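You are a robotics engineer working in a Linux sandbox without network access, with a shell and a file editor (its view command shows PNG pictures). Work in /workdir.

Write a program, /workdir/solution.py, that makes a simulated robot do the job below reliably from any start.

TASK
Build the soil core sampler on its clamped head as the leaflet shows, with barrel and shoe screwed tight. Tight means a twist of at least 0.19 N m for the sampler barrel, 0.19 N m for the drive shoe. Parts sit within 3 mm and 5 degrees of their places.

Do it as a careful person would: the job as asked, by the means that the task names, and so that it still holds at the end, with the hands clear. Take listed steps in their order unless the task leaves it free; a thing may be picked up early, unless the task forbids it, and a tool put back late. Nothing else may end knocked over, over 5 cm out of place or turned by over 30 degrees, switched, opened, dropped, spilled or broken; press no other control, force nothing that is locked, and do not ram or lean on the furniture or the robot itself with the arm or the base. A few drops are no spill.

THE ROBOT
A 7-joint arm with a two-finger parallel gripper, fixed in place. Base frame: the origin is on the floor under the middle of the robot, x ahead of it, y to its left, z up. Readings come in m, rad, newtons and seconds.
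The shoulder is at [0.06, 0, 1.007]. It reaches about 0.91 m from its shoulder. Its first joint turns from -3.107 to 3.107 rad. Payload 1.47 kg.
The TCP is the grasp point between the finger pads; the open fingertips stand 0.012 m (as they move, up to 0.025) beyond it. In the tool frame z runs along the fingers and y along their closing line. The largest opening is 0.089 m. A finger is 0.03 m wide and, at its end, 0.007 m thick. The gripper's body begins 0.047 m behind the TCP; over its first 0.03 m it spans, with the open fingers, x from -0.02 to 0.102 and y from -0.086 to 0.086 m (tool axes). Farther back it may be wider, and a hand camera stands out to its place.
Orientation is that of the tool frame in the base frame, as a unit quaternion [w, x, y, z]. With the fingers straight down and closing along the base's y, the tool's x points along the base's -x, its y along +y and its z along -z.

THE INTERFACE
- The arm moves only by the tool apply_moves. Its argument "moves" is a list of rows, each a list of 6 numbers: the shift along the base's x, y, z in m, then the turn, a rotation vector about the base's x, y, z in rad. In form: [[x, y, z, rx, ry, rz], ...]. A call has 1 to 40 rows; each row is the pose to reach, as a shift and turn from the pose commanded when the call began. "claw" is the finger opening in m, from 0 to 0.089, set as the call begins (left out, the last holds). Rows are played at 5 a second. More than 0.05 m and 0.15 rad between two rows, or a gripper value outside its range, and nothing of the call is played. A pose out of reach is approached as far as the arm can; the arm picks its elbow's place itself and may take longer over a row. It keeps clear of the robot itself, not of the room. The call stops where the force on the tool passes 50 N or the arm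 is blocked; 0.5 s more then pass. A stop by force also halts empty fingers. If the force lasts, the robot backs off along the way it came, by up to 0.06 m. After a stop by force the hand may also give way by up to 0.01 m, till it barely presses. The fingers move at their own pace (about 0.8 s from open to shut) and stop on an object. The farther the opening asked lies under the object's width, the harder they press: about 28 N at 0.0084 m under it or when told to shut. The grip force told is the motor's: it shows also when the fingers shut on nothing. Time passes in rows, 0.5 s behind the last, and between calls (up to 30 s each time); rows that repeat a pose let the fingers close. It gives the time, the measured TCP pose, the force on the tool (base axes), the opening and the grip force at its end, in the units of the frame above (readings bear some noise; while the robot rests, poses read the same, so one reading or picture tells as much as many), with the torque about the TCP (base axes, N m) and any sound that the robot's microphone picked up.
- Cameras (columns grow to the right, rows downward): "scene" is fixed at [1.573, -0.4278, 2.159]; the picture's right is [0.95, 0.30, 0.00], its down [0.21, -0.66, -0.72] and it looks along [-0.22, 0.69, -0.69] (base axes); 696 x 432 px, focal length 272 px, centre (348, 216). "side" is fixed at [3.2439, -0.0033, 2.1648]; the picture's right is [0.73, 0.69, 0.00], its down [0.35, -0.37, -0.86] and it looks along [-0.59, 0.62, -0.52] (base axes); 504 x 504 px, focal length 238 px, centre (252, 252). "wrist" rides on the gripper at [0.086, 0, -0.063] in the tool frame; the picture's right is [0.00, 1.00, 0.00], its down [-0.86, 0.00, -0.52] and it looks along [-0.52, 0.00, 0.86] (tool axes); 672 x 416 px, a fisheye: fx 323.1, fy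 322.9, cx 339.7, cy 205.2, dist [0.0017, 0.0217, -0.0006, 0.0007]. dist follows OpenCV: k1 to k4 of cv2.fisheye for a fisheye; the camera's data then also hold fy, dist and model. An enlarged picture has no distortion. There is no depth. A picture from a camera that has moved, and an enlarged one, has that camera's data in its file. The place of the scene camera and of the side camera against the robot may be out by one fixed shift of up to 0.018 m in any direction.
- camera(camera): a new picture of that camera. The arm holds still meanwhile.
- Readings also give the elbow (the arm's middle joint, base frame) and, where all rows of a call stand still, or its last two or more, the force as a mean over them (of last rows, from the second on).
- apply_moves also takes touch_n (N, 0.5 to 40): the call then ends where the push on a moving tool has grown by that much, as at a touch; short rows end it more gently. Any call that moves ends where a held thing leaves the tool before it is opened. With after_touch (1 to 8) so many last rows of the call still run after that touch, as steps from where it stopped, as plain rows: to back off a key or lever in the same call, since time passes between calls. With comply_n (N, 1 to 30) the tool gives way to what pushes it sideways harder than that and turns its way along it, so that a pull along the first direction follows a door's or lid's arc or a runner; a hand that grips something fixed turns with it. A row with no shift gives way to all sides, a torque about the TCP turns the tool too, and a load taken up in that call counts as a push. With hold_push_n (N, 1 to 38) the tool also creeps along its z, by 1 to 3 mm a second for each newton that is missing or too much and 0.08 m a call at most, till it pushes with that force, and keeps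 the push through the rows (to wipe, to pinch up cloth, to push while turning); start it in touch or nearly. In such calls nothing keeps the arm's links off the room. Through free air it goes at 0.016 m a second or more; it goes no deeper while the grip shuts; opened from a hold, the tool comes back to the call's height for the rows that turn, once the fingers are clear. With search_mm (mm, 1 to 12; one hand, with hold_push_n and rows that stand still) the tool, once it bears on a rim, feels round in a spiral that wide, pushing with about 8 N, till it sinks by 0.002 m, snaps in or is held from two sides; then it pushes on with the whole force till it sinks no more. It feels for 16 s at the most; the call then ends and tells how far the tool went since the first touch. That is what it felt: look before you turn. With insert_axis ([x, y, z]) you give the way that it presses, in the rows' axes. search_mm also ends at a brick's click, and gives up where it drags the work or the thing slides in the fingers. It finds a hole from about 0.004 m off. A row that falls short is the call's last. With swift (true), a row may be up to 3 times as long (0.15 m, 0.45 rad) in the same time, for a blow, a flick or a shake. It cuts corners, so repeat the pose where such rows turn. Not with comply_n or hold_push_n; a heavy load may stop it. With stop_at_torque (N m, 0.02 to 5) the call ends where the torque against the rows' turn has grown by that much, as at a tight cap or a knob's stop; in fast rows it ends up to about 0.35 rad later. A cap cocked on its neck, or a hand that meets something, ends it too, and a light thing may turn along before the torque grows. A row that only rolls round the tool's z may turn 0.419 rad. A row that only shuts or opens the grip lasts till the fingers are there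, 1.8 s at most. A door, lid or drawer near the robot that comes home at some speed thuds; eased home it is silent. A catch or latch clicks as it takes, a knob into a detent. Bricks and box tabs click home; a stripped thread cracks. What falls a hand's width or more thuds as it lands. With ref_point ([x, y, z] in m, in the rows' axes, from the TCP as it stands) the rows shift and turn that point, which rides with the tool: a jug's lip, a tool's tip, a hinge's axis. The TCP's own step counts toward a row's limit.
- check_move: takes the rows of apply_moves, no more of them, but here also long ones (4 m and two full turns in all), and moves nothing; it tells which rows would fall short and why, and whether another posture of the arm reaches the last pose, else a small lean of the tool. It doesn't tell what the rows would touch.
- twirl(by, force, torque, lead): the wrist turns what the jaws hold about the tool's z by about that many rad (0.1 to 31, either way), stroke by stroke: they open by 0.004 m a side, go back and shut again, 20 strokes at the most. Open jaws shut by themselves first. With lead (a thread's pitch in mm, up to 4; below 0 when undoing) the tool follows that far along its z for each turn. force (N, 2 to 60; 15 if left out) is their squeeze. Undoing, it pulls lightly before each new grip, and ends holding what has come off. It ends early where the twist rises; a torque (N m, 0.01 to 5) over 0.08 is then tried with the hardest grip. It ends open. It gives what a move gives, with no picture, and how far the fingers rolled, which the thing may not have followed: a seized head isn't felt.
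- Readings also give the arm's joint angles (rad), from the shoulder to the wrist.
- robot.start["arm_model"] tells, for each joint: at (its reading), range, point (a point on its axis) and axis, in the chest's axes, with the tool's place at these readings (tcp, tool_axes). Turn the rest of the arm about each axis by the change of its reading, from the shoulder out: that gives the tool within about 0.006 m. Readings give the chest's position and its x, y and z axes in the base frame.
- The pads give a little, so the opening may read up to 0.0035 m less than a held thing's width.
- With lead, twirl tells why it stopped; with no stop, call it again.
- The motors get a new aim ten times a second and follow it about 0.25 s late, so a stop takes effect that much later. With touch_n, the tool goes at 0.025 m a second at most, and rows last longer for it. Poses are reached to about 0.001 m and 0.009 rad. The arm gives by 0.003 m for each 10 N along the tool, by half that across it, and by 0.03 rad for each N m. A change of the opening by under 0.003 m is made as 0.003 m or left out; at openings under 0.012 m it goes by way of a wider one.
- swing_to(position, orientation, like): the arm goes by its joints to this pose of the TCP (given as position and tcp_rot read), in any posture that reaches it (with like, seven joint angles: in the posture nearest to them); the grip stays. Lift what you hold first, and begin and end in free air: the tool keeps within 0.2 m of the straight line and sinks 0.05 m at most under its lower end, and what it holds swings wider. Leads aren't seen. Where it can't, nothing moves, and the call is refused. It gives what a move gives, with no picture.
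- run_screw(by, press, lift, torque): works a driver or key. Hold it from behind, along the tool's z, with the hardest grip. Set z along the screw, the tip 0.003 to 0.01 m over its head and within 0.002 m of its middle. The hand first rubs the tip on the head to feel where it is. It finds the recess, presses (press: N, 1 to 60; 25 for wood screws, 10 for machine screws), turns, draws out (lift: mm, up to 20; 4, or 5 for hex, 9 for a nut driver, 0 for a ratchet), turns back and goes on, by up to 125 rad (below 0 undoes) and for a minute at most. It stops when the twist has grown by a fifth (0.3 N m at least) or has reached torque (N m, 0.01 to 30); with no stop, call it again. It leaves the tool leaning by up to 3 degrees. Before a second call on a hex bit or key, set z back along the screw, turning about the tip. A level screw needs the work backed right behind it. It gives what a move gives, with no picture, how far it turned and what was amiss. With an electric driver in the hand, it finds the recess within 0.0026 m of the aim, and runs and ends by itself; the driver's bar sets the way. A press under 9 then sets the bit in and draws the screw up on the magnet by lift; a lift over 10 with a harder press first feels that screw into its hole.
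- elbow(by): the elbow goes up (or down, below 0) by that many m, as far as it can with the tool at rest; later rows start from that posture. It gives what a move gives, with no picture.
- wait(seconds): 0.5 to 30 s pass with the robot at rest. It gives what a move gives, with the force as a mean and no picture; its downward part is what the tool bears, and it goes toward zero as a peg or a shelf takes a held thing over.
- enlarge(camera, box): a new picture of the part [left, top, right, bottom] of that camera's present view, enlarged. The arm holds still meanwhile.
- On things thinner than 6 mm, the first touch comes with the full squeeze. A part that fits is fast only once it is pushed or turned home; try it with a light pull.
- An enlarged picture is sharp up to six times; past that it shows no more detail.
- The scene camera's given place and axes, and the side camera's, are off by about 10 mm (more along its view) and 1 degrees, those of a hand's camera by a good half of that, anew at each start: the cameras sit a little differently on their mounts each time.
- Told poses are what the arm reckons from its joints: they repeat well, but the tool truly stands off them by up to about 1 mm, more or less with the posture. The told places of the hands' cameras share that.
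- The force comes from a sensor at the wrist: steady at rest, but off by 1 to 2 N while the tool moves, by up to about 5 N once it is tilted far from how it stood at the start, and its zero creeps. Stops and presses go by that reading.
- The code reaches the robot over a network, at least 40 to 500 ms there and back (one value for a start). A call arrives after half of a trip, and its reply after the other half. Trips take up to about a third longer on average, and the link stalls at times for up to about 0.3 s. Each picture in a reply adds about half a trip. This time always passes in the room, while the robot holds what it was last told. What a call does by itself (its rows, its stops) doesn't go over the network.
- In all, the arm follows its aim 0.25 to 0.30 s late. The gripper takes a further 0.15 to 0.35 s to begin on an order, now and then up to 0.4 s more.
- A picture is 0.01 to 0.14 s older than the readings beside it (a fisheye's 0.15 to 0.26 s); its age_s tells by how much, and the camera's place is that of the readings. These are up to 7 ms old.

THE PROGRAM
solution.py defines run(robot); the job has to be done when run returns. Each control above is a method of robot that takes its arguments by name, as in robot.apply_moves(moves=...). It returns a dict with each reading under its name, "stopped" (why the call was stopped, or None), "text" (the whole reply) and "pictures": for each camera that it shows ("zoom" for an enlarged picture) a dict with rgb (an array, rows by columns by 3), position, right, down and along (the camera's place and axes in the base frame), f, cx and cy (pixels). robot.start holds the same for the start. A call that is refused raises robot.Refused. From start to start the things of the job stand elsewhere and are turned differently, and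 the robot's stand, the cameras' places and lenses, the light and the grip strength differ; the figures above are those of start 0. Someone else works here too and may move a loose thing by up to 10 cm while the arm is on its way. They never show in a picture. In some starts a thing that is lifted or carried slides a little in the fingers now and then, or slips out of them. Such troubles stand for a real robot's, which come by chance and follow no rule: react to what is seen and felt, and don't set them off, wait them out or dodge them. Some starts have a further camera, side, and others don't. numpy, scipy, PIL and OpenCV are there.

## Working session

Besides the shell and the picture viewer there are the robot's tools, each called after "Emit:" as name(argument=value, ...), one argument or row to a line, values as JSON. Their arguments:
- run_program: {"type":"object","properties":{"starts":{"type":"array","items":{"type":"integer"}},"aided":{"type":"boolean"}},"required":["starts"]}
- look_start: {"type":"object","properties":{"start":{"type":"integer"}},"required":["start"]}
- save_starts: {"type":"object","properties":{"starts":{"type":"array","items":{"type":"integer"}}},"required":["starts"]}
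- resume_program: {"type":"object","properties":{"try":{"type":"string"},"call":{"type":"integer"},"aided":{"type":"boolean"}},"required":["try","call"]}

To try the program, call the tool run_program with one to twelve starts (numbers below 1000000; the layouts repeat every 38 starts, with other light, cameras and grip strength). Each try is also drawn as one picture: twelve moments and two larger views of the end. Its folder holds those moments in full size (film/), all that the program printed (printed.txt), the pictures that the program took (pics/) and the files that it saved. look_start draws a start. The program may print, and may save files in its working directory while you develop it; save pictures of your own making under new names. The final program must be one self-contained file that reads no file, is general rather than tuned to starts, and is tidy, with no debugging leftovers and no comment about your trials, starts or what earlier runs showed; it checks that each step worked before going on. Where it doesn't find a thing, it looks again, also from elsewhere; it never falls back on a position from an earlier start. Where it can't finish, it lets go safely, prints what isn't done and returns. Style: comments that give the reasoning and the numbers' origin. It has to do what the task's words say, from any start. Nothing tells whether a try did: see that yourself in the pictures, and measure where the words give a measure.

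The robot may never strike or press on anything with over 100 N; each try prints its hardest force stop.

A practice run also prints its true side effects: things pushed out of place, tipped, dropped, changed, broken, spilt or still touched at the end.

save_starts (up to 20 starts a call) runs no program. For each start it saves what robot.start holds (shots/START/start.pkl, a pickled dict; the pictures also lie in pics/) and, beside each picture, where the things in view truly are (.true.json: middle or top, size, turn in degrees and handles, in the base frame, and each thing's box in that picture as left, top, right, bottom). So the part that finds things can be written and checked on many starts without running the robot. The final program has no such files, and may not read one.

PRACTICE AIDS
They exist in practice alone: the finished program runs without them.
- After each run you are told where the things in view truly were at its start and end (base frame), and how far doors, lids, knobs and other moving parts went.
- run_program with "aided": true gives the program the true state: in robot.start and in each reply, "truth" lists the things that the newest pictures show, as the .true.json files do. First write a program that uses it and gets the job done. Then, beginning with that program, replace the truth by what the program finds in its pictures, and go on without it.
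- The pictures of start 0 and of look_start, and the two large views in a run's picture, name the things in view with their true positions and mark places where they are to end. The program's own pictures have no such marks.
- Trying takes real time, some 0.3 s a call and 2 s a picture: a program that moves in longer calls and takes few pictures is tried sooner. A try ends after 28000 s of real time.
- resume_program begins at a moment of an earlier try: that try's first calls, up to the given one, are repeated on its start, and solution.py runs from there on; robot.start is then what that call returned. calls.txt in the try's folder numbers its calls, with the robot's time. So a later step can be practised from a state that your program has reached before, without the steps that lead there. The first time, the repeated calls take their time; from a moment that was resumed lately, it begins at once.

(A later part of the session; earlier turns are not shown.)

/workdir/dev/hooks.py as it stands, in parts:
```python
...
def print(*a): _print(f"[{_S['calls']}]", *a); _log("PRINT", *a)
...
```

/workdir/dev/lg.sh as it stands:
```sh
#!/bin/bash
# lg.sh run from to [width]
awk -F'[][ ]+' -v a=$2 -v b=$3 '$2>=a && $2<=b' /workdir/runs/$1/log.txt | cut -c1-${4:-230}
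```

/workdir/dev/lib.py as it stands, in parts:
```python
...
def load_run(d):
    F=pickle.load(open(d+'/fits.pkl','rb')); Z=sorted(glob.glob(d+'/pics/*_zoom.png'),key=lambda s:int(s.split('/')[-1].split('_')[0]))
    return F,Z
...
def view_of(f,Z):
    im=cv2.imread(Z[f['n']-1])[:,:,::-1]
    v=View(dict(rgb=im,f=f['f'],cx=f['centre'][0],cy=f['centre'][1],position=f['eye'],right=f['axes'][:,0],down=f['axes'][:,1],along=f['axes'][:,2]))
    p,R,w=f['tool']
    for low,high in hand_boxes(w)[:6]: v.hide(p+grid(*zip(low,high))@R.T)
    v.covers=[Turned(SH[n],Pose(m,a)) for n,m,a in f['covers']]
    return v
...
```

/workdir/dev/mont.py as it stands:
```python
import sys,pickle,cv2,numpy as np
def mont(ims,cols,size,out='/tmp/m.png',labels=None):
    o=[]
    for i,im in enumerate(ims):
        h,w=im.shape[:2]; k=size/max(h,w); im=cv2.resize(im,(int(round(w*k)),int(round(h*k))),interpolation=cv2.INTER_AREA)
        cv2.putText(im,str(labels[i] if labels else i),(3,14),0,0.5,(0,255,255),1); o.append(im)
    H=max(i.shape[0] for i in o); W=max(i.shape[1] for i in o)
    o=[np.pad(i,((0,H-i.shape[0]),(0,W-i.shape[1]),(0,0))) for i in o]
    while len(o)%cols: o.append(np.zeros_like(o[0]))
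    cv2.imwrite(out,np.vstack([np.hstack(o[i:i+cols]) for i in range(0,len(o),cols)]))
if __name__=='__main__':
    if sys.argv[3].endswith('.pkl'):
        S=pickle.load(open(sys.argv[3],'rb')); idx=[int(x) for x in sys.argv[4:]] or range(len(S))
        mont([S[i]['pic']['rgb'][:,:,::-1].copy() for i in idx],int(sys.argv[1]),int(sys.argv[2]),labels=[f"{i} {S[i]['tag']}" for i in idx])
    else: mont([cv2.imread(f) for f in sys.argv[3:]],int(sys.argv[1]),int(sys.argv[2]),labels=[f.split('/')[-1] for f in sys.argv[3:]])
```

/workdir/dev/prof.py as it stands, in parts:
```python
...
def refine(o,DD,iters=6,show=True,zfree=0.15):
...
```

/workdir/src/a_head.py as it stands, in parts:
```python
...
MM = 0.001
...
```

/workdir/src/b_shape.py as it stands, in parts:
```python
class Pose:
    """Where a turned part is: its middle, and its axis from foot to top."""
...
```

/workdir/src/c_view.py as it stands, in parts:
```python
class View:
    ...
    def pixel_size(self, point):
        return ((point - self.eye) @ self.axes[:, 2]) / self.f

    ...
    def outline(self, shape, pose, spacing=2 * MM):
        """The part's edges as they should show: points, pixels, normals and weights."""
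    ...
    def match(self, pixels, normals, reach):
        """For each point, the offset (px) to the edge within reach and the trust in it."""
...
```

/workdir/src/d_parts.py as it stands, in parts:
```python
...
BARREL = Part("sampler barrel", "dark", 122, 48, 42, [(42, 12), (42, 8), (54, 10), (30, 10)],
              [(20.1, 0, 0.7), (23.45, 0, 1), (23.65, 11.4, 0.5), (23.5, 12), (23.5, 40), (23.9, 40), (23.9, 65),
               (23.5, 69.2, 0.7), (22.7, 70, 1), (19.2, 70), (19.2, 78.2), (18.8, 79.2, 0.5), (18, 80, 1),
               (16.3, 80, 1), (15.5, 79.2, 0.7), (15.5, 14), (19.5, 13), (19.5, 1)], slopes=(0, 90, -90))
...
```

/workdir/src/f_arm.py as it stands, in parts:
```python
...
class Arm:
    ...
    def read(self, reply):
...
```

```bash
cd /workdir && dev/lg.sh 017_start42 206 345 230 | grep -v "swing<travel<survey" | grep -v "settle<" | grep -v "direct sampler" | head -90
```

```text
[206  352.7] apply back_out<make_safe<run {'n': 5, 'd': [-17.6, -2.1, 57.3, 0.0, 0.0, 0.0]} p [0.7718, 0.18, 0.8936] F [0.0, 0.0, 0.0] T [0.0, 0.0, -0.01] w 0.0615
[217  369.4] survey {'barrel': [0.811, 0.182, 0.764], 'shoe': [0.744, 0.082, 0.759], 'catcher': [0.534, 0.245, 0.748]} cpu 4.7
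[218  372.1] swing swing<travel<travel_to {} p [0.6266, 0.2642, 0.9625] F [-0.1, -0.1, 0.1] T [-0.02, 0.0, -0.03] w 0.0612 q [0.417, 0.55, 0.026, 1.3, -0.01, 1.288, -0.08]
[219  372.1] fit pic75 look_on_head<review<advance core liner sup 0.87 [0.6263 0.2645 0.8222] [-0.002  0.001  1.   ] moved [-0.   0.1  0.5] n 251 true-err [ 0.3 -0.5  0.2] tilt 0
[219  372.1] two_step sampler barrel cost 2.6 slant -100.0 mid [-2.   0.  15.3] to [0.4663 0.3244 0.7649] [0.866 0.5   0.   ] cpu 11.7
[220  388.4] apply claw<pick<bring {'n': 2, 'd': [0.0, 0.0, 0.0, 0.0, 0.0, 0.0], 'claw': 0.061799999999999994} p [0.6266, 0.2641, 0.9625] F [0.1, 0.0, 0.0] T [-0.02, 0.02, -0.03] w 0.0612
[221  389.8] swing swing<travel<travel_to {} p [0.7075, 0.2225, 0.8988] F [0.0, 0.0, -0.1] T [-0.03, 0.01, -0.02] w 0.0612 q [0.3, 0.696, 0.054, 1.29, -0.063, 1.007, -0.475]
[222  391.9] swing swing<travel<travel_to {} p [0.7895, 0.1816, 0.8361] F [0.0, 0.0, -0.1] T [-0.02, -0.01, -0.02] w 0.0612 q [0.248, 0.941, 0.009, 1.105, -0.061, 0.805, -0.892]
[223  391.9] fit pic76 fit_on_table<look_on_table<pick sampler barrel sup 0.65 [0.8109 0.1823 0.7635] [0.397 0.918 0.002] moved [-0.2 -0.2 -0.3] n 419 true-err [ 0.9 -0.7 -0.5] tilt 90
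[224  393.9] apply move_in<pick<bring {'n': 1, 'd': [2.7, -0.8, -12.2, 23.6, -10.2, 9.0]} p [0.7919, 0.1806, 0.8236] F [-0.1, 0.1, 0.0] T [-0.03, -0.01, -0.02] w 0.0612
[225  396.5] apply move_in<pick<bring {'n': 10, 'd': [14.7, 3.1, -45.4, -0.8, 1.7, -1.3], 'touch_n': 4.0} p [0.8072, 0.1834, 0.7787] F [-0.2, 0.2, 0.0] T [-0.04, -0.02, -0.03] w 0.0612
[226  396.5] fit pic77 fit_on_table<look_on_table<pick sampler barrel sup 0.76 [0.8103 0.1818 0.7629] [0.397 0.918 0.003] moved [ 0.2 -0.6 -0.7] n 438 true-err [ 0.3 -1.2 -1.1] tilt 90
[228  399.3] apply claw<pick<bring {'n': 2, 'd': [0.0, 0.0, 0.0, 0.0, 0.0, 0.0], 'claw': 0.03779999999999999} p [0.8059, 0.1839, 0.7784] F [-0.6, -0.3, 0.4] T [0.04, -0.02, -0.03] w 0.0467
[229  400.6] apply pick<bring<advance {'n': 3, 'd': [0.0, 0.0, 18.0, 0.0, 0.0, 0.0]} p [0.8062, 0.1838, 0.7953] F [0.0, 0.0, -2.2] T [-0.02, -0.02, -0.02] w 0.0467
[230  400.6] fit pic78 look_in_hand<pick<bring sampler barrel sup 0.72 [0.8102 0.1824 0.7806] [0.396 0.918 0.004] moved [-0.1  0.2  0.3] n 404 true-err [ 0.2 -0.6 -0.4] tilt 90
[230  400.6] fit pic78 look_in_hand<pick<bring sampler barrel sup 0.71 [0.8102 0.1824 0.7805] [0.396 0.918 0.003] moved [-0.   0.9  1.3] n 402 true-err [ 0.2 -0.6 -0.5] tilt 90
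[230  400.6] look_in_hand slant -99.8 mid [-1.9 -0.1 15.5] cpu 0.5
[231  405.9] apply glide<travel<travel_to {'n': 15, 'd': [-115.7, 48.3, 101.7, 79.9, 70.6, -204.7]} p [0.6907, 0.2322, 0.8986] F [0.1, 0.0, -2.0] T [0.0, 0.01, -0.02] w 0.0467
[232  409.6] apply glide<travel<travel_to {'n': 15, 'd': [-142.3, 58.9, -19.3, 66.5, 89.8, -266.1]} p [0.5488, 0.2916, 0.8785] F [0.1, -0.1, -2.1] T [0.0, 0.02, -0.03] w 0.0467
[233  413.8] apply glide<travel<travel_to {'n': 14, 'd': [-83.2, 32.3, -68.1, 27.7, 49.5, -159.1]} p [0.4655, 0.3237, 0.8102] F [-0.1, -0.2, -2.1] T [0.03, -0.01, -0.02] w 0.0467
[234  413.8] fit pic79 look_in_hand<put_down<bring sampler barrel sup 0.45 [0.4659 0.3229 0.7962] [ 0.862  0.503 -0.052] moved [-0.9 -0.5  1.4] n 402 true-err [-0.1 -1.1 -2.8] tilt 89
[234  413.8] fit pic79 look_in_hand<put_down<bring sampler barrel sup 0.77 [0.4665 0.3232 0.7989] [0.864 0.503 0.029] moved [1.2 0.7 0.3] n 390 true-err [ 0.5 -0.8 -0.1] tilt 89
[234  413.8] look_in_hand slant -98.5 mid [-1.4 -0.1 11.4] cpu 0.5
[235  415.6] apply put_down<bring<advance {'n': 3, 'd': [0.1, 1.3, -26.0, -14.6, 25.2, -3.6]} p [0.465, 0.3248, 0.7842] F [0.0, -0.1, -1.8] T [0.0, 0.01, -0.02] w 0.0467
[236  418.7] apply put_down<bring<advance {'n': 12, 'd': [-0.0, -0.0, -12.0, 0.0, 0.0, 0.0], 'touch_n': 2.5} p [0.4656, 0.3251, 0.775] F [0.1, 0.0, -2.0] T [-0.01, 0.01, -0.03] w 0.0467 stopped in row 12: the force on the tool cha
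[237  420.1] apply claw<let_go<put_down {'n': 2, 'd': [0.0, 0.0, 0.0, 0.0, 0.0, 0.0], 'claw': 0.061799999999999994} p [0.4658, 0.3253, 0.775] F [0.1, -0.1, 0.0] T [-0.01, 0.01, -0.02] w 0.062
[238  421.8] apply back_out<let_go<put_down {'n': 5, 'd': [-7.4, -4.6, 59.4, 0.0, 0.0, 0.0]} p [0.4576, 0.3204, 0.8343] F [0.3, 0.2, 0.1] T [-0.04, 0.04, -0.03] w 0.062
[248  432.6] survey {'barrel': [0.466, 0.324, 0.764], 'shoe': [0.744, 0.082, 0.759], 'catcher': [0.534, 0.245, 0.748]} cpu 0.8
[249  435.3] apply claw<pick<bring {'n': 2, 'd': [0.0, 0.0, 0.0, 0.0, 0.0, 0.0], 'claw': 0.061799999999999994} p [0.6617, 0.2809, 1.0517] F [0.0, -0.1, -0.2] T [0.0, -0.02, -0.02] w 0.062
[250  436.6] swing swing<travel<travel_to {} p [0.5753, 0.31, 0.941] F [0.1, -0.1, -0.3] T [0.0, 0.02, -0.02] w 0.062 q [0.48, 0.387, 0.065, 1.634, -0.003, 1.023, 0.066]
[251  438.6] swing swing<travel<travel_to {} p [0.4899, 0.3375, 0.8312] F [0.0, 0.1, 0.1] T [-0.03, 0.0, -0.03] w 0.062 q [0.635, 0.682, 0.016, 1.436, 0.035, 1.368, 0.115]
[252  438.6] fit pic83 fit_on_table<look_on_table<pick sampler barrel sup 0.88 [0.4667 0.3244 0.7633] [0.868 0.497 0.005] moved [-0.4 -0.1 -0.4] n 452 true-err [ 0.7 -0.6 -0.7] tilt 90
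[253  440.6] apply move_in<pick<bring {'n': 1, 'd': [-4.4, -1.4, -11.5, 1.0, -1.8, -0.5]} p [0.4851, 0.3356, 0.8193] F [0.0, 0.1, 0.2] T [-0.03, 0.0, -0.03] w 0.062
[254  443.2] apply move_in<pick<bring {'n': 10, 'd': [-13.6, -7.6, -44.8, 2.1, -2.2, -1.5], 'touch_n': 4.0} p [0.4709, 0.3289, 0.7744] F [0.0, 0.1, 0.1] T [-0.04, 0.0, -0.02] w 0.062
[255  443.2] fit pic84 fit_on_table<look_on_table<pick sampler barrel sup 0.80 [0.4668 0.3247 0.7639] [0.868 0.497 0.003] moved [0.9 0.3 0.6] n 431 true-err [ 0.8 -0.3 -0.1] tilt 90
[262  450.1] apply claw<pick<bring {'n': 2, 'd': [0.0, 0.0, 0.0, 0.0, 0.0, 0.0], 'claw': 0.03779999999999999} p [0.4709, 0.3283, 0.7748] F [-0.5, -0.5, 0.7] T [-0.01, -0.04, -0.05] w 0.0467
[263  451.3] apply pick<bring<advance {'n': 3, 'd': [0.0, 0.0, 18.0, 0.0, 0.0, 0.0]} p [0.4716, 0.328, 0.7935] F [0.1, -0.1, -2.0] T [0.0, 0.0, -0.05] w 0.0467
[264  451.3] fit pic85 look_in_hand<pick<bring sampler barrel sup 0.80 [0.4675 0.3247 0.7825] [0.868 0.496 0.002] moved [ 0.2  0.1 -0.2] n 338 true-err [ 0.5 -0.3  0.5] tilt 90
[264  451.3] look_in_hand slant -70.1 mid [-1.3  0.  12.3] cpu 0.1
[265  455.5] apply glide<travel<travel_to {'n': 15, 'd': [85.8, -40.1, 69.3, 449.3, -805.7, -24.9]} p [0.557, 0.2882, 0.8627] F [-0.2, 0.1, -2.5] T [0.0, -0.05, -0.03] w 0.0467
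[266  459.0] apply glide<travel<travel_to {'n': 14, 'd': [59.7, -29.3, 79.7, 310.0, -567.3, 26.2]} p [0.6164, 0.2585, 0.9419] F [0.0, 0.0, -2.4] T [0.02, -0.03, -0.03] w 0.0467
[267  459.0] fit pic86 look_in_hand<put_on<bring sampler barrel sup 0.38 [0.626  0.2629 0.937 ] [-0.003  0.002  1.   ] moved [-0.  -0.1  0.7] n 336 true-err [-1.  -1.1  1. ] tilt 4
[267  459.0] fit pic86 look_in_hand<put_on<bring sampler barrel sup 0.34 [0.6358 0.2685 0.9352] [-0.21  -0.116  0.971] moved [-0.1 -0.1 -0.2] n 295 true-err [ 8.8  4.5 -0.8] tilt 4
[267  459.0] PRINT sampler barrel: it can't be made out in the fingers
[267  459.0] two_step sampler barrel cost 2.0 slant -70.1 mid [-1.3  0.  12.3] to [0.5063 0.3644 0.781 ] [0. 0. 1.] cpu 6.6
[268  470.9] apply glide<travel<travel_to {'n': 19, 'd': [-51.5, 49.8, -117.0, -173.5, 820.0, -281.0]} p [0.5653, 0.3082, 0.8248] F [-0.1, -0.3, -2.4] T [0.03, -0.02, -0.01] w 0.0467
[269  472.6] swing swing<glide<travel {} p [0.5649, 0.3082, 0.8252] F [-0.1, -0.1, -2.2] T [0.0, -0.02, -0.02] w 0.0467 q [0.337, 0.412, 0.192, 2.107, -0.431, 0.241, 0.75]
[270  477.0] apply glide<travel<travel_to {'n': 19, 'd': [-66.4, 64.0, -8.8, -370.4, -786.2, -943.8]} p [0.4985, 0.3727, 0.8155] F [-0.2, 0.0, -2.0] T [-0.01, -0.02, -0.01] w 0.0467
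[271  477.0] fit pic87 look_in_hand<put_down<make_safe sampler barrel sup 0.33 [0.5066 0.3642 0.8104] [0.    0.001 1.   ] moved [-0.1  0.1  0.6] n 336 true-err [-0.4  0.2  5.4] tilt 5
[271  477.0] fit pic87 look_in_hand<put_down<make_safe sampler barrel sup 0.32 [0.5154 0.3554 0.8028] [-0.175  0.176  0.969] moved [ 0.1 -0.1  0.5] n 298 true-err [ 8.4 -8.6 -2.2] tilt 5
[272  479.7] apply make_safe<run<run {'n': 16, 'd': [-0.0, -0.0, -75.3, 0.0, 0.0, 0.0], 'touch_n': 4.0} p [0.499, 0.3722, 0.7922] F [-0.2, -0.4, -0.1] T [-0.06, -0.04, 0.0] w 0.0467 stopped in row 7: the force on the tool changed 
[273  481.3] apply claw<let_go<make_safe {'n': 2, 'd': [0.0, 0.0, 0.0, 0.0, 0.0, 0.0], 'claw': 0.061799999999999994} p [0.499, 0.3722, 0.7923] F [-0.2, 0.0, 0.0] T [-0.02, -0.03, -0.01] w 0.062
[274  483.0] apply back_out<let_go<make_safe {'n': 5, 'd': [-39.9, 39.9, 20.3, 0.0, 0.0, 0.0]} p [0.4586, 0.4119, 0.8118] F [-0.2, 0.0, -0.1] T [-0.04, -0.04, -0.02] w 0.062
[278  487.4] fit pic89 fit_on_table<fit_either_way<spot drive shoe sup 0.37 [0.5087 0.3581 0.759 ] [-0.012  0.005  1.   ] moved [ 0.4  0.3 -0. ] n 298 true-err [-234.3  275.1   -0. ] tilt 0
[278  487.4] fit pic89 fit_on_table<fit_either_way<spot drive shoe sup 0.35 [0.5078 0.3596 0.759 ] [ 0.002 -0.003 -1.   ] moved [ 0.3 -0.6 -0. ] n 193 true-err [-235.2  276.6   -0. ] tilt 0
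[283  495.9] fit pic91 fit_on_table<fit_either_way<spot sampler barrel sup 0.28 [0.498  0.3803 0.7639] [-0.46   0.888 -0.008] moved [ 0.4  0.1 -0. ] n 349 true-err [ -7.   14.3 -16.1] tilt 0
[283  495.9] fit pic91 fit_on_table<fit_either_way<spot sampler barrel sup 0.19 [0.4993 0.3751 0.7639] [ 0.454 -0.891  0.   ] moved [-0.6  0.5  0. ] n 466 true-err [ -5.7   9.1 -16.1] tilt 0
[284  495.9] fit pic92 fit_on_table<fit_either_way<spot sampler barrel sup 0.34 [ 0.9437 -0.0518  0.7639] [ 0.719  0.695 -0.009] moved [-0.1 -0.2 -0. ] n 296 true-err [ 438.7 -417.8  -16.1] tilt 0
[284  495.9] fit pic92 fit_on_table<fit_either_way<spot sampler barrel sup 0.21 [ 0.9434 -0.0556  0.7639] [-0.558 -0.83  -0.004] moved [-0.4 -0.1 -0. ] n 355 true-err [ 438.4 -421.6  -16.1] tilt 0
[293  511.8] fit pic96 fit_on_table<fit_either_way<spot sampler barrel sup 0.28 [0.508  0.3585 0.78  ] [ 0.005 -0.011 -1.   ] moved [ 0.1 -0.4 -0. ] n 331 true-err [ 3.  -7.5 -0. ] tilt 0
[293  511.8] fit pic96 fit_on_table<fit_either_way<spot sampler barrel sup 0.87 [0.5052 0.3652 0.7798] [-0.    -0.005  1.   ] moved [-0.3  0.7 -0.2] n 470 true-err [ 0.2 -0.8 -0.2] tilt 0
[293  511.8] survey {'shoe': [0.744, 0.082, 0.759], 'catcher': [0.534, 0.245, 0.748], 'barrel': [0.505, 0.365, 0.78]} cpu 15.3
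[294  517.6] swing swing<travel<travel_to {} p [0.6124, 0.1689, 1.006] F [0.1, 0.0, -0.2] T [-0.02, 0.0, -0.03] w 0.062 q [0.283, 0.143, 0.021, 1.84, -0.026, 0.89, -0.01]
[295  519.1] swing swing<travel<travel_to {} p [0.6263, 0.2642, 0.9618] F [0.0, 0.1, 0.0] T [-0.04, 0.0, -0.03] w 0.062 q [0.421, 0.557, 0.023, 1.292, -0.012, 1.299, -0.084]
[296  519.1] fit pic97 look_on_head<review<advance core liner sup 0.90 [0.6261 0.2651 0.8214] [-0.004 -0.002  1.   ] moved [-0.2  0.   0.4] n 250 true-err [ 0.1  0.1 -0.6] tilt 0
[297  520.8] apply claw<pick<bring {'n': 2, 'd': [0.0, 0.0, 0.0, 0.0, 0.0, 0.0], 'claw': 0.061799999999999994} p [0.6263, 0.2641, 0.9619] F [0.0, -0.1, 0.0] T [0.0, 0.0, -0.02] w 0.062
[298  522.3] swing swing<travel<travel_to {} p [0.5568, 0.3053, 0.9049] F [0.1, -0.2, -0.3] T [0.03, 0.02, 0.0] w 0.062 q [0.518, 0.318, 0.019, 1.868, 0.059, 0.787, -0.173]
[299  523.7] swing swing<travel<travel_to {} p [0.4876, 0.348, 0.848] F [0.0, 0.0, -0.1] T [-0.01, 0.02, -0.02] w 0.062 q [0.689, 0.255, -0.007, 2.225, 0.133, 0.318, -0.218]
[300  523.7] fit pic98 fit_on_table<look_on_table<pick sampler barrel sup 0.77 [0.5044 0.3651 0.7798] [0.006 0.003 1.   ] moved [ 0.  -0.1  0. ] n 476 true-err [-0.6 -0.9 -0.2] tilt 0
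[301  524.9] apply move_in<pick<bring {'n': 1, 'd': [1.9, 4.0, -10.1, -7.2, 2.9, 0.0]} p [0.4892, 0.3523, 0.8382] F [-0.4, 0.0, -0.4] T [0.03, -0.04, -0.02] w 0.062
[302  527.6] apply move_in<pick<bring {'n': 10, 'd': [11.7, 11.1, -45.5, -0.5, 6.2, -1.2], 'touch_n': 4.0} p [0.5022, 0.3628, 0.7934] F [0.0, 0.1, 0.0] T [-0.03, 0.0, -0.02] w 0.062
[303  527.6] fit pic99 fit_on_table<look_on_table<pick sampler barrel sup 0.74 [0.5042 0.3649 0.7798] [-0. -0.  1.] moved [-0.2 -0.2  0. ] n 419 true-err [-0.8 -1.1 -0.2] tilt 0
[306  531.2] apply claw<pick<bring {'n': 2, 'd': [0.0, 0.0, 0.0, 0.0, 0.0, 0.0], 'claw': 0.03779999999999999} p [0.5013, 0.3629, 0.7935] F [0.3, -0.3, 0.1] T [0.04, 0.02, -0.02] w 0.0467
[307  532.4] apply pick<bring<advance {'n': 3, 'd': [0.0, 0.0, 18.0, 0.0, 0.0, 0.0]} p [0.5011, 0.3626, 0.8111] F [0.0, 0.0, -2.2] T [-0.02, 0.01, -0.04] w 0.0467
[308  532.4] fit pic100 look_in_hand<pick<bring sampler barrel sup 0.86 [0.5046 0.365  0.7978] [ 0.001 -0.001  1.   ] moved [-0.   0.2  0. ] n 304 true-err [ 0.6 -1.   0.8] tilt 0
[308  532.4] look_in_hand slant -19.7 mid [-0.5 -0.1 14.3] cpu 0.1
[309  535.7] apply glide<travel<travel_to {'n': 11, 'd': [61.7, -51.2, 71.8, 4.6, 3.0, -126.6]} p [0.5629, 0.3118, 0.8838] F [0.0, 0.0, -2.2] T [-0.02, 0.0, -0.03] w 0.0467
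[310  538.7] apply glide<travel<travel_to {'n': 11, 'd': [59.7, -49.8, 66.8, -1.6, -3.1, -133.0]} p [0.6225, 0.2618, 0.9497] F [0.0, 0.1, -2.2] T [-0.02, 0.0, -0.03] w 0.0467
[311  538.7] fit pic101 look_in_hand<put_on<bring sampler barrel sup 0.26 [0.627  0.2632 0.9359] [-0.007 -0.007  1.   ] moved [ 0.3  0.1 -0.3] n 305 true-err [ 1.  -0.8  5.9] tilt 1
[311  538.7] fit pic101 look_in_hand<put_on<bring sampler barrel sup 0.84 [0.6265 0.2629 0.9297] [ 0.002 -0.01   1.   ] moved [-0.3 -0.3 -0.2] n 324 true-err [ 0.5 -1.1 -0.3] tilt 1
[311  538.7] look_in_hand slant -19.8 mid [-2.9 -0.  20.3] cpu 0.4
[312  538.7] fit pic102 look_at_stack<put_on<bring core liner sup 0.91 [0.6261 0.2645 0.822 ] [0. 0. 1.] moved [ 0.1 -0.   0. ] n 33 true-err [ 0.1 -0.5  0. ] tilt 0
[313  540.8] apply line_up<put_on<bring {'n': 3, 'd': [-0.4, 1.7, -23.6, -9.7, -1.5, 0.0]} p [0.6227, 0.2639, 0.9265] F [-0.1, 0.1, -1.8] T [-0.04, 0.02, -0.02] w 0.0467
[317  543.4] fit pic103 look_in_hand<line_up<put_on sampler barrel sup 0.86 [0.6266 0.2651 0.9059] [ 0.007 -0.003  1.   ] moved [-0.  0. -0.] n 323 true-err [ 0.6 -0.9 -0.1] tilt 0
[317  543.4] look_in_hand slant -19.8 mid [-2.9 -0.  20.3] cpu 0.1
[318  552.5] apply put_on<bring<advance {'n': 40, 'd': [-0.0, -0.0, -78.9, 0.0, 0.0, 0.0], 'touch_n': 4.0} p [0.6222, 0.2632, 0.8484] F [0.1, -0.3, -2.2] T [-0.03, 0.0, -0.01] w 0.0467 stopped in row 40: the force on the tool chan
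[319  554.8] apply push_on<put_on<bring {'n': 8, 'd': [0.0, 0.0, 0.0, 0.0, 0.0, 0.0], 'hold_push_n': 10.0, 'insert_axis': [0.0, 0.0, -1.0]} p [0.6221, 0.2632, 0.8483] F [-5.5, -2.6, 7.8] T [-0.05, 0.09, -0.01] w 0.0467
[320  554.8] fit pic104 look_in_hand<push_on<put_on sampler barrel sup 0.79 [0.626  0.2644 0.8282] [ 0.002 -0.     1.   ] moved [-0.1  0.  -0.1] n 323 true-err [-0.  -0.6  0.2] tilt 0
[320  554.8] fit pic104 look_in_hand<push_on<put_on sampler barrel sup 0.79 [0.626  0.2644 0.8282] [ 0.002 -0.     1.   ] moved [-0.1  0.  -0.1] n 323 true-err [-0.  -0.6  0.2] tilt 0
[320  554.8] look_in_hand slant -19.8 mid [-3.  -0.1 20.3] cpu 0.5
```

```bash
cd /workdir && cat > /tmp/bf.py <<'E'
exec(open('/workdir/dev/lib.py').read())
def draw_sup(v,shape,pose):
    im=(255*(v.rgb[:,:,::-1]/255)**0.6).astype('u1').copy()
    P,px,n,w=v.outline(shape,pose); pixel=v.pixel_size(pose.middle)
    off,tr=v.match(px,n,max(2.0,0.3*MM/pixel)); ok=(np.abs(off)<max(1.2,0.3*MM/pixel))&(tr>0.4)
    for u,o in zip(px,ok): cv2.circle(im,(int(round(u[0]*8)),int(round(u[1]*8))),12,(0,255,0) if o else (0,0,255),-1,cv2.LINE_AA,3)
    return im
if __name__=='__main__':
  ims=[]
  for r,n in ((42,51),(42,65),(39,42),(42,62)):
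    F,Z=load_run(f'/workdir/runs/017_start{r}')
    f=[f for f in F if f['n']==n and f['name']=='sampler barrel'][0]; v=view_of(f,Z)
    ims.append(draw_sup(v,BARREL.shape,Pose(f['middle'],f['axis'])))
  mont(ims,2,760)
E
python3 /tmp/bf.py
```

```text
(no output)
```

View /tmp/m.png

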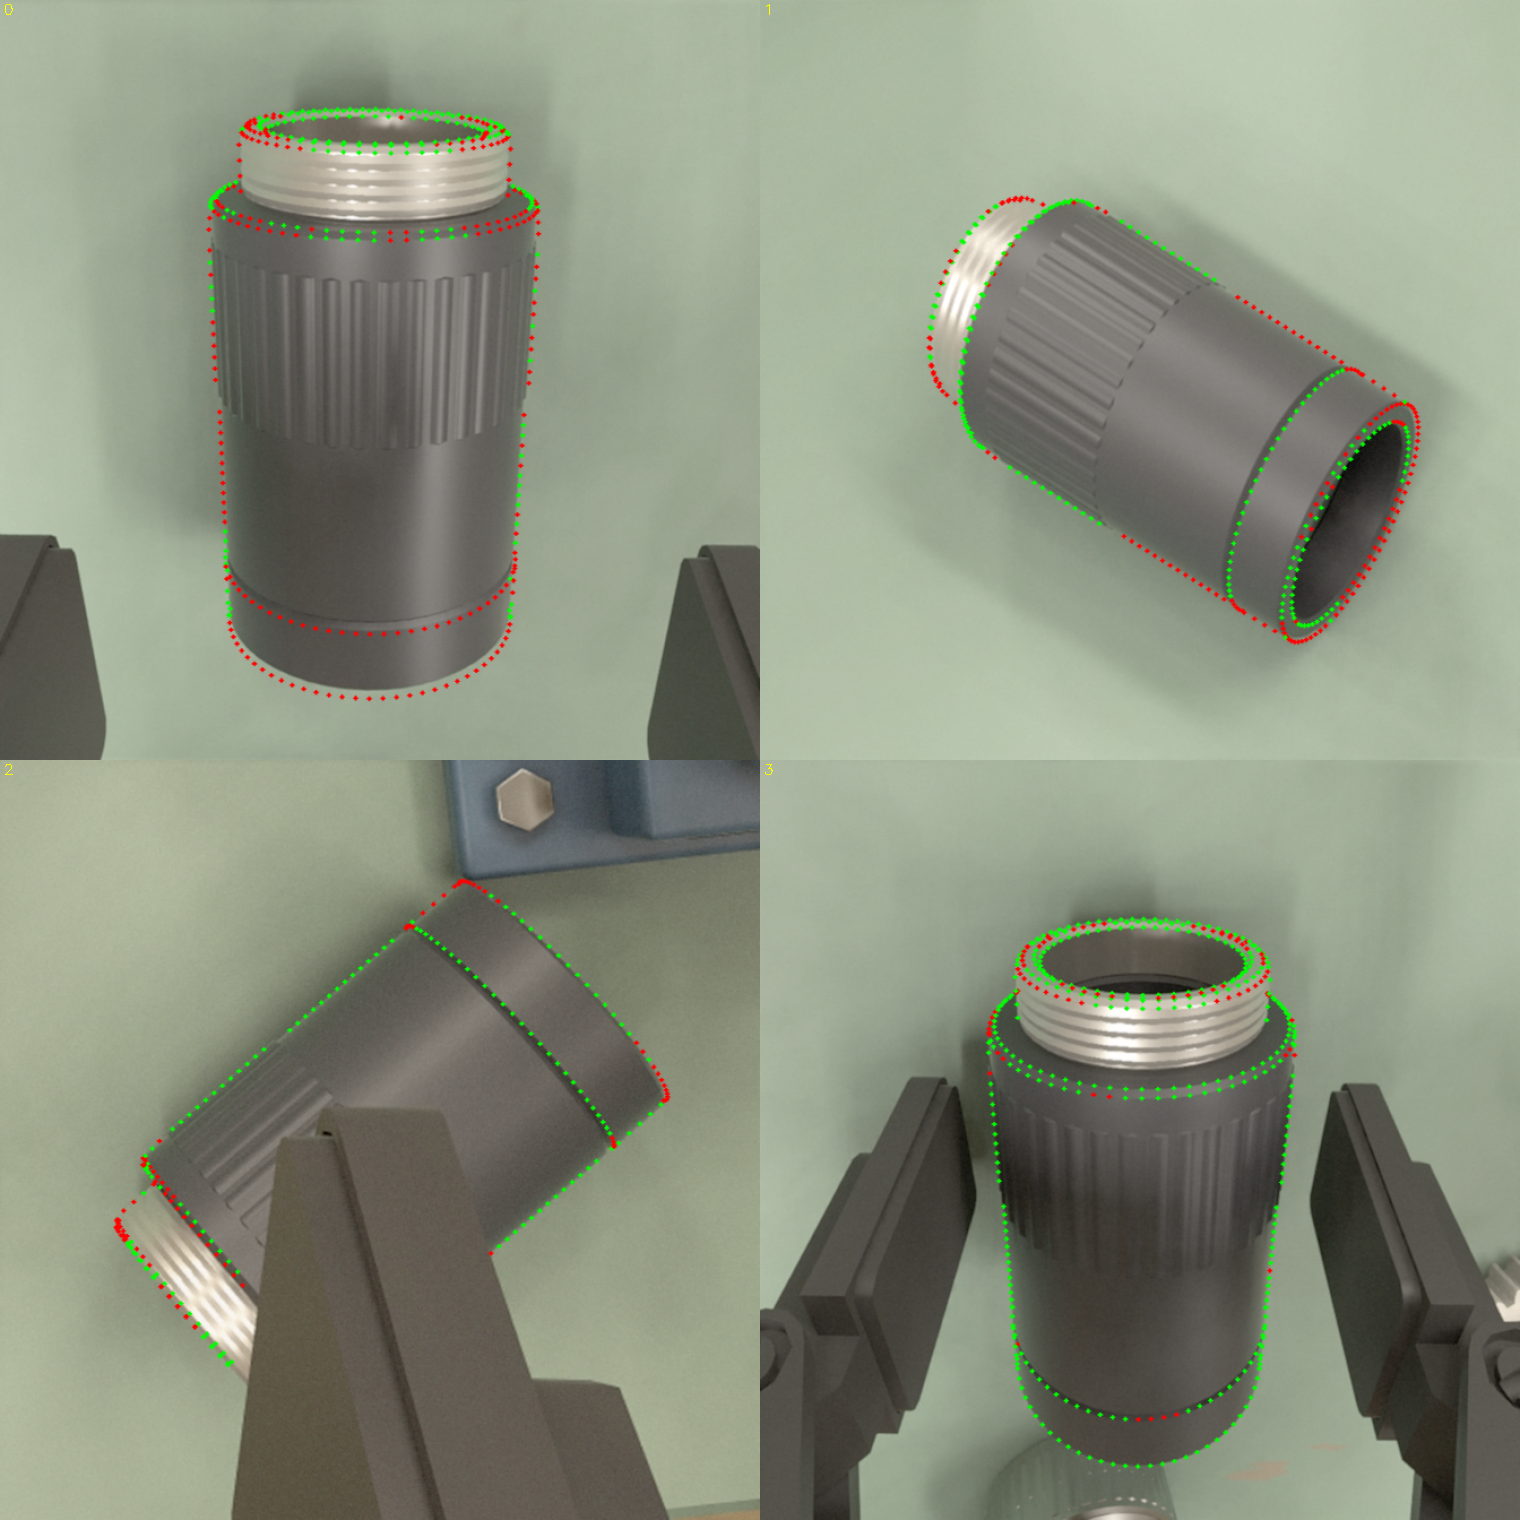

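```bash
cd /workdir && cat dev/prof.py; cat > /tmp/b86.py <<'E'
exec(open('/tmp/bf.py').read().split("if __name__")[0])
ims=[]
for r,n,k in ((42,86,0),(42,86,1),(42,87,0),(42,85,0)):
    F,Z=load_run(f'/workdir/runs/017_start{r}')
    f=[f for f in F if f['n']==n and f['name']=='sampler barrel'][k]; v=view_of(f,Z); print(f['truth'])
    ims.append(draw_sup(v,BARREL.shape,Pose(f['middle'],f['axis'])))
mont(ims,2,700)
E
python3 /tmp/b86.py
```

```text
# refine a cross-section: prof.py name run... ; poses' z pinned to the truth where there is one
exec(open('/workdir/dev/lib.py').read())
def refine(o,DD,iters=6,show=True,zfree=0.15):
    o=[list(c) for c in o]; ims=[];lab=[]
    for it in range(iters):
        sh=Shape(o); acc={}; sups=[]
        for d in DD:
            v=d['v']; p=d['pose']; top=p.at(sh.half*0.6) if abs(p.axis[2])>.5 else p.middle; ray=top-v.eye; p=p.moved(ray*(d['z']-p.middle[2])/ray[2])
            fr=ways(np.diag([2,2,zfree])*MM,[UP*.03] if abs(p.axis[2])<.5 else 0.004*np.eye(3)[:2])
            p,sup=v.fit(sh,p,fr,0.8*MM); d['pose']=p; sups.append(sup)
            pts,px,nm,w=v.outline(sh,p,1*MM); off,tr=v.match(px,nm,max(2,(0.7 if it<3 else 0.45)*MM/v.pixel_size(p.middle)))
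            z=(pts-p.middle)@p.axis; rad=pts-p.middle-z[:,None]*p.axis; r=np.linalg.norm(rad,axis=1)
            Jr=((v.project(pts+rad/r[:,None]*1e-4)-px)*nm).sum(1)*10; Jz=((v.project(pts+p.axis*1e-4)-px)*nm).sum(1)*10
            A=np.c_[Jr,Jz,off,tr,np.full(len(tr),v.pixel_size(p.middle)/MM)]; ring=np.zeros(len(A),bool)
            for k,c in enumerate(o):
                if len(c)>2:
                    m=(abs(r/MM-c[0])<.01)&(abs((z+sh.half)/MM-c[1])<.01); ring|=m
                    acc.setdefault(k,[]).append(A[m])
            acc.setdefault('flank',[]).append(np.c_[A,r/MM,(z+sh.half)/MM][~ring])
            if it==iters-1: ims.append(draw(v,sh,p,sp=3*MM)); lab.append(f"{d['tag']} {sup:.2f}"); print(d['tag'],round(sup,2),None if d['t'] is None else ((p.middle-d['t'])*1e3).round(1),end='; ')
        rep=[]
        for k,A in acc.items():
            A=np.vstack(A)
            if k=='flank':
                if it==iters-1:
                    print('\nflanks')
                    for z0 in range(0,80,4):
                        m=(A[:,6]>=z0)&(A[:,6]<z0+4)&(A[:,3]>.5)
                        if m.sum()>3: print(z0,m.sum(),np.round(np.percentile(A[m,5]+A[m,2]/A[m,0],[25,50,75]),2),end=' | ')
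                continue
            J=A[:,:2]*A[:,4:5]; y=A[:,2]*A[:,4]; x=np.zeros(2)
            for _ in range(5):
                w=A[:,3]/(1+((y-J@x)/.15)**2); x=np.linalg.solve(J.T*w@J+np.eye(2)*2,J.T*w@y)
            o[k][0]+=x[0]
            if 0<o[k][1]<sh.height/MM-.01: o[k][1]+=x[1]
            rep.append(f'({o[k][0]:.2f},{o[k][1]:.2f} dz{x[1]:+.2f} s{np.mean((abs(y-J@x)<.2)*(A[:,3]>.4)):.2f} n{len(A)})')
    print('\n',' '.join(rep)); return o,ims,lab
def data(run,name,ns,z=None):
    F,Z=load_run(run); D=[]
    for n in ns:
        f=[f for f in F if f['n']==n and f['name']==name]; f=max(f,key=lambda f:f['support'])
        t=None if f['truth'] is None else np.array(f['truth']['centre'])
        D.append(dict(v=view_of(f,Z),pose=Pose(f['middle'],f['axis']),z=z or t[2],t=t,tag=n))
    return D
{'name': 'sampler barrel', 'centre': [0.627, 0.264, 0.936], 'size': [0.047, 0.047, 0.08], 'yaw': -115.0, 'tilt': 4, 'foot_top_z': [0.893, 0.978]}
{'name': 'sampler barrel', 'centre': [0.627, 0.264, 0.936], 'size': [0.047, 0.047, 0.08], 'yaw': -115.0, 'tilt': 4, 'foot_top_z': [0.893, 0.978]}
{'name': 'sampler barrel', 'centre': [0.507, 0.364, 0.805], 'size': [0.047, 0.047, 0.08], 'yaw': 172.0, 'tilt': 5, 'foot_top_z': [0.762, 0.848]}
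{'name': 'sampler barrel', 'centre': [0.467, 0.325, 0.782], 'size': [0.047, 0.047, 0.08], 'yaw': -60.0, 'tilt': 90, 'foot_top_z': [0.749, 0.815]}
```

View /tmp/m.png

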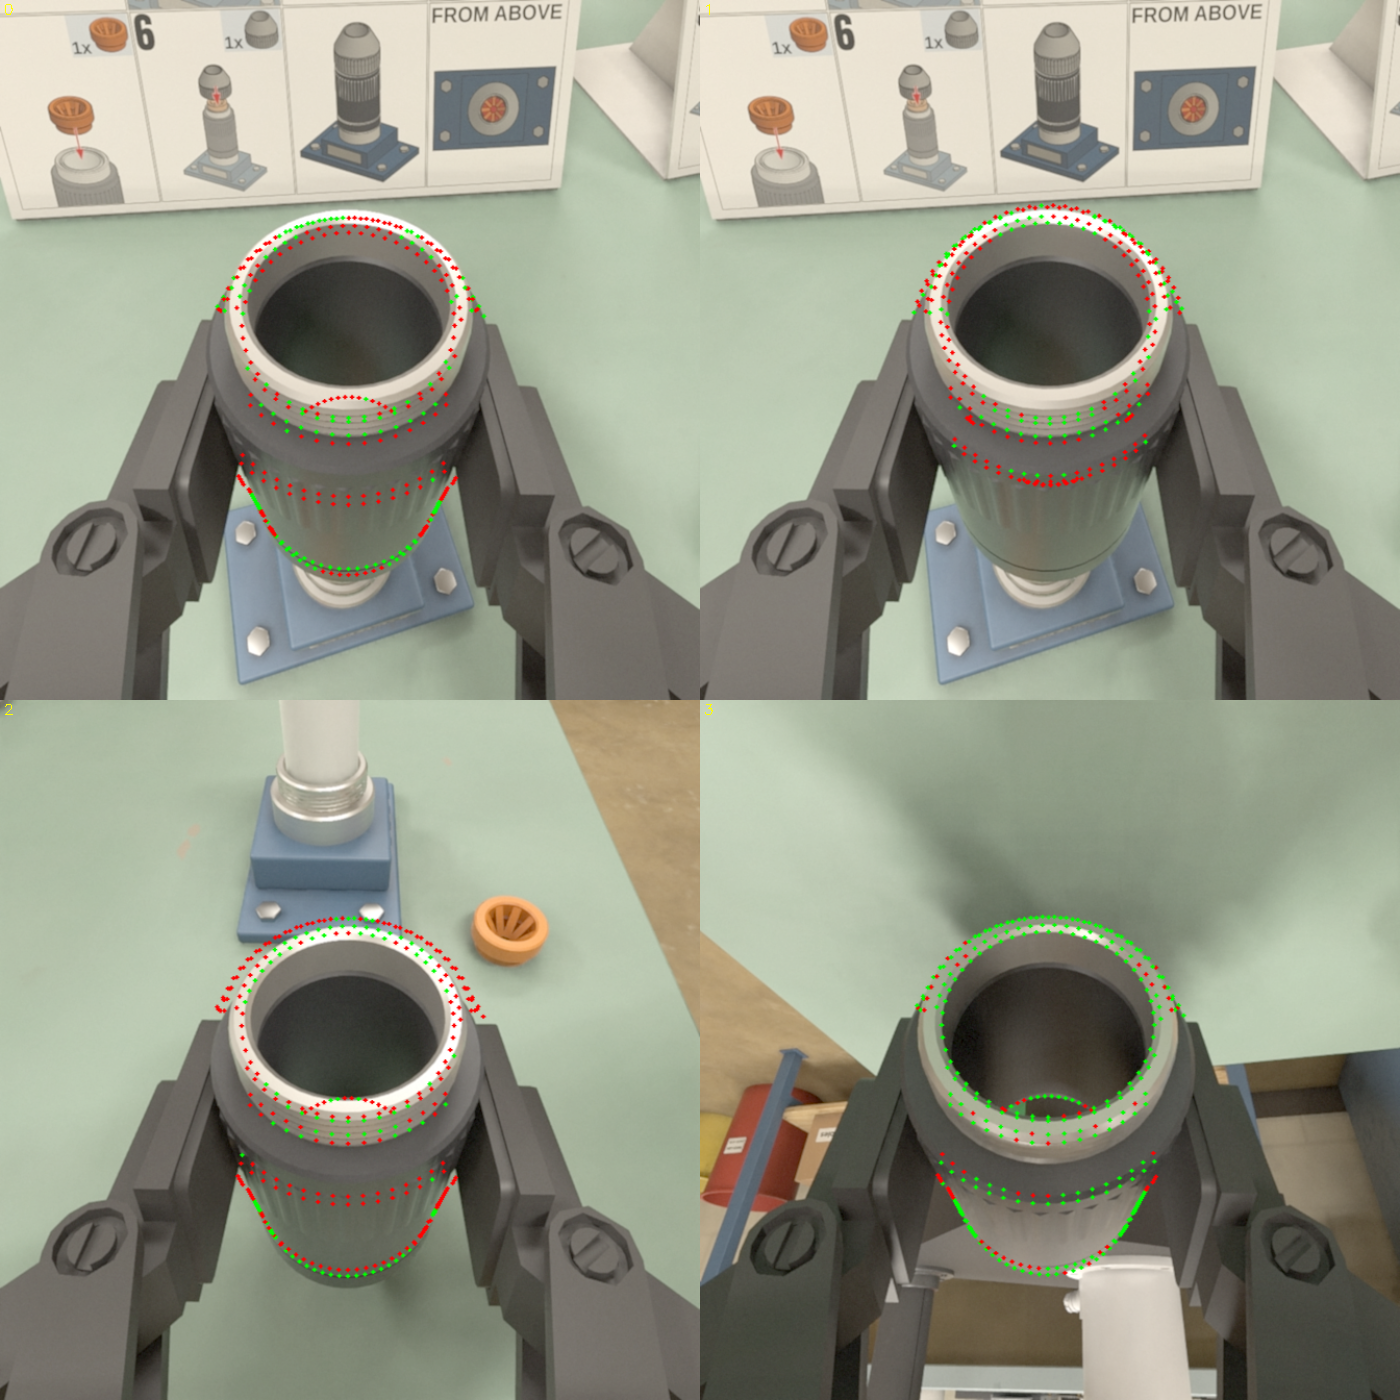

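```bash
cd /workdir && cat > /tmp/rf.py <<'E'
exec(open('/workdir/dev/prof.py').read())
def alldata(name,runs,zs,minsup=0.6,cap=60):
    D=[]
    for run in runs:
        F,Z=load_run(run); seen={}
        for f in F:
            if f['name']==name and f['truth'] and f['support']>minsup and f['who'].startswith(('fit_on_table','look_on_head')) and np.linalg.norm(f['middle']-f['truth']['centre'])<.003:
                if f['truth']['tilt'] in (0,90) and (f['truth']['tilt']==90 or f['axis'][2]>0) and f['support']>seen.get(f['n'],{'support':0})['support']: seen[f['n']]=f
        for f in seen.values():
            z=min(zs,key=lambda z:abs(z-f['truth']['centre'][2]))
            if abs(z-f['truth']['centre'][2])<.0011: D.append(dict(v=view_of(f,Z),pose=Pose(f['middle'],f['axis']),z=z,t=None,tag=f"{run[-2:]}/{f['n']}"))
    print(len(D)); rng=np.random.default_rng(0); return [D[i] for i in rng.permutation(len(D))[:cap]]
R=[r for r in sorted(glob.glob('/workdir/runs/017_start*')) if not r.endswith('43')]
if sys.argv[1]=='b':
    o=[(19.5,0.8,.5),(20.2, 0, 0.7), (22.7, 0, 1),(23.5,0.8,1), (23.5, 11.2, 0.5), (22.7,12),(23.5, 12,.5), (23.5, 40), (23.9, 40), (23.9, 65),(23.5,65),
               (23.5, 69.2, 0.7), (22.7, 70, 1), (19.0, 70,.5), (19.0, 79.2, 0.5), (18.2, 80, 1),
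               (16.3, 80, 1), (15.5, 79.2, 0.7), (15.5,70,.5),(15.5, 12,.5), (19.5, 12)]
    o,ims,lab=refine(o,alldata('sampler barrel',R,[.7637,.78,.822,.828]),5,zfree=.5)
if sys.argv[1]=='l':
    o=[(12.7, 0.8,.7), (13.4, 0, 1), (14.3,0,.7),(15, 0.8, 1), (15, 79.2, 1), (14.3, 80, 0.7), (13.4, 80, 1),(12.7, 79.2, 0.7)]
    o,ims,lab=refine(o,alldata('core liner',R,[.755,.78,.822]),5,zfree=.5)
mont(ims[:9],3,500)
E
(python3 /tmp/rf.py l | tail -4 > /tmp/l.txt &) ; python3 /tmp/rf.py b; cat /tmp/l.txt
```

```text
66
42/84 0.78 None; t8/57 0.84 None; 42/105 0.73 None; 40/47 0.78 None; 66/43 0.76 None; 56/55 0.89 None; 67/13 0.72 None; 38/58 0.83 None; 53/117 0.89 None; 66/49 0.88 None; 47/53 0.84 None; 40/55 0.82 None; 42/76 0.68 None; 38/51 0.81 None; 53/123 0.86 None; 52/55 0.87 None; 42/96 0.85 None; t8/13 0.73 None; 40/57 0.82 None; t8/48 0.88 None; 53/125 0.81 None; 52/49 0.85 None; 42/83 0.87 None; 52/48 0.9 None; 38/52 0.88 None; 38/48 0.64 None; 47/46 0.89 None; 52/56 0.82 None; 42/107 0.79 None; 42/77 0.81 None; 47/43 0.71 None; t8/49 0.75 None; 42/98 0.73 None; 38/18 0.72 None; 39/23 0.7 None; 42/99 0.71 None; 47/31 0.7 None; 56/56 0.82 None; 66/13 0.69 None; 42/69 0.61 None; 52/13 0.68 None; 47/15 0.72 None; 67/51 0.87 None; 40/48 0.81 None; 52/62 0.86 None; 66/42 0.88 None; t8/44 0.73 None; 53/115 0.74 None; 56/62 0.91 None; 42/61 0.69 None; 42/18 0.64 None; 40/21 0.7 None; 56/20 0.67 None; 52/64 0.87 None; 47/55 0.85 None; 38/60 0.8 None; 56/64 0.89 None; 67/45 0.87 None; 42/62 0.82 None; t8/55 0.84 None; 
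flanks
0 332 [23.39 23.47 23.54] | 4 438 [23.44 23.51 23.55] | 8 317 [23.48 23.55 23.58] | 12 324 [23.42 23.49 23.53] | 16 420 [23.42 23.49 23.53] | 20 548 [23.41 23.48 23.52] | 24 575 [23.42 23.49 23.53] | 28 462 [23.39 23.47 23.52] | 32 576 [23.41 23.47 23.53] | 36 215 [23.45 23.52 23.69] | 40 231 [23.81 23.86 23.89] | 44 588 [23.81 23.86 23.89] | 48 590 [23.8  23.85 23.89] | 52 570 [23.79 23.85 23.89] | 56 508 [23.78 23.85 23.88] | 60 423 [23.8  23.85 23.89] | 64 333 [23.4  23.48 23.59] | 68 192 [19.15 23.37 23.49] | 72 352 [19.1  19.13 19.16] | 76 293 [19.01 19.1  19.14] | 
 (19.34,0.69 dz-0.01 s0.64 n1346) (20.35,0.00 dz-0.05 s0.68 n1557) (23.38,0.00 dz+0.18 s0.65 n4744) (23.58,0.80 dz+0.00 s0.77 n4369) (23.67,11.31 dz-0.01 s0.74 n8484) (23.67,11.31 dz-0.01 s0.74 n8484) (23.48,69.13 dz-0.00 s0.77 n5542) (22.70,69.99 dz-0.01 s0.66 n5234) (18.89,70.78 dz-0.00 s0.71 n2831) (18.82,79.19 dz-0.00 s0.70 n5950) (18.00,80.00 dz-0.01 s0.78 n5922) (16.33,80.00 dz+0.03 s0.78 n4773) (15.53,79.12 dz-0.00 s0.86 n4109) (15.49,70.72 dz-0.00 s0.74 n1159) (15.52,11.48 dz-0.01 s0.62 n360)
42/97 0.91 None; 52/15 0.88 None; 56/45 0.87 None; 38/50 0.9 None; 38/33 0.84 None; 38/39 0.93 None; 56/16 0.91 None; 52/31 0.94 None; 47/34 0.97 None; 52/38 0.87 None; 38/32 0.9 None; 42/40 0.93 None; t8/32 0.83 None; 47/41 0.94 None; 42/14 0.83 None; t8/15 0.93 None; 53/46 0.81 None; 52/47 0.8 None; 40/17 0.97 None; 47/35 0.88 None; 66/31 0.91 None; 47/17 0.84 None; 67/34 0.89 None; 42/70 0.89 None; 66/15 0.9 None; 56/44 0.88 None; 53/16 0.98 None; 38/14 0.85 None; 40/37 0.88 None; t8/31 0.89 None; t8/38 0.93 None; 42/75 0.86 None; 53/68 0.91 None; 52/32 0.88 None; 67/40 0.91 None; 40/43 0.87 None; 66/38 0.92 None; 67/33 0.91 None; 42/47 0.92 None; 42/41 0.88 None; 40/36 0.94 None; 66/32 0.86 None;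 t8/47 0.91 None; 39/16 0.9 None; 42/55 0.87 None; 53/45 0.9 None; 67/15 0.89 None; 53/69 0.83 None; 42/60 0.85 None; 53/66 0.8 None; 
flanks
8 467 [15.04 15.07 15.1 ] | 12 489 [15.04 15.07 15.1 ] | 16 483 [15.03 15.06 15.09] | 20 455 [15.03 15.06 15.1 ] | 24 339 [15.03 15.06 15.09] | 28 444 [15.   15.06 15.09] | 32 453 [15.02 15.06 15.08] | 36 461 [15.03 15.06 15.08] | 40 490 [15.04 15.06 15.08] | 44 483 [15.03 15.05 15.09] | 48 479 [15.03 15.06 15.08] | 52 485 [15.03 15.05 15.08] | 56 484 [15.03 15.05 15.08] | 60 478 [15.03 15.05 15.08] | 64 383 [15.03 15.05 15.07] | 68 476 [15.03 15.04 15.07] | 
 (12.72,0.55 dz-0.07 s0.89 n158) (12.81,0.00 dz+0.04 s0.90 n154) (15.07,0.00 dz+0.42 s0.91 n1723) (15.08,0.47 dz-0.05 s0.91 n1725) (15.02,79.19 dz-0.00 s0.88 n4649) (14.32,80.00 dz+0.03 s0.73 n4450) (13.46,80.00 dz+0.00 s0.70 n4200) (12.73,79.21 dz-0.00 s0.97 n3901)
```

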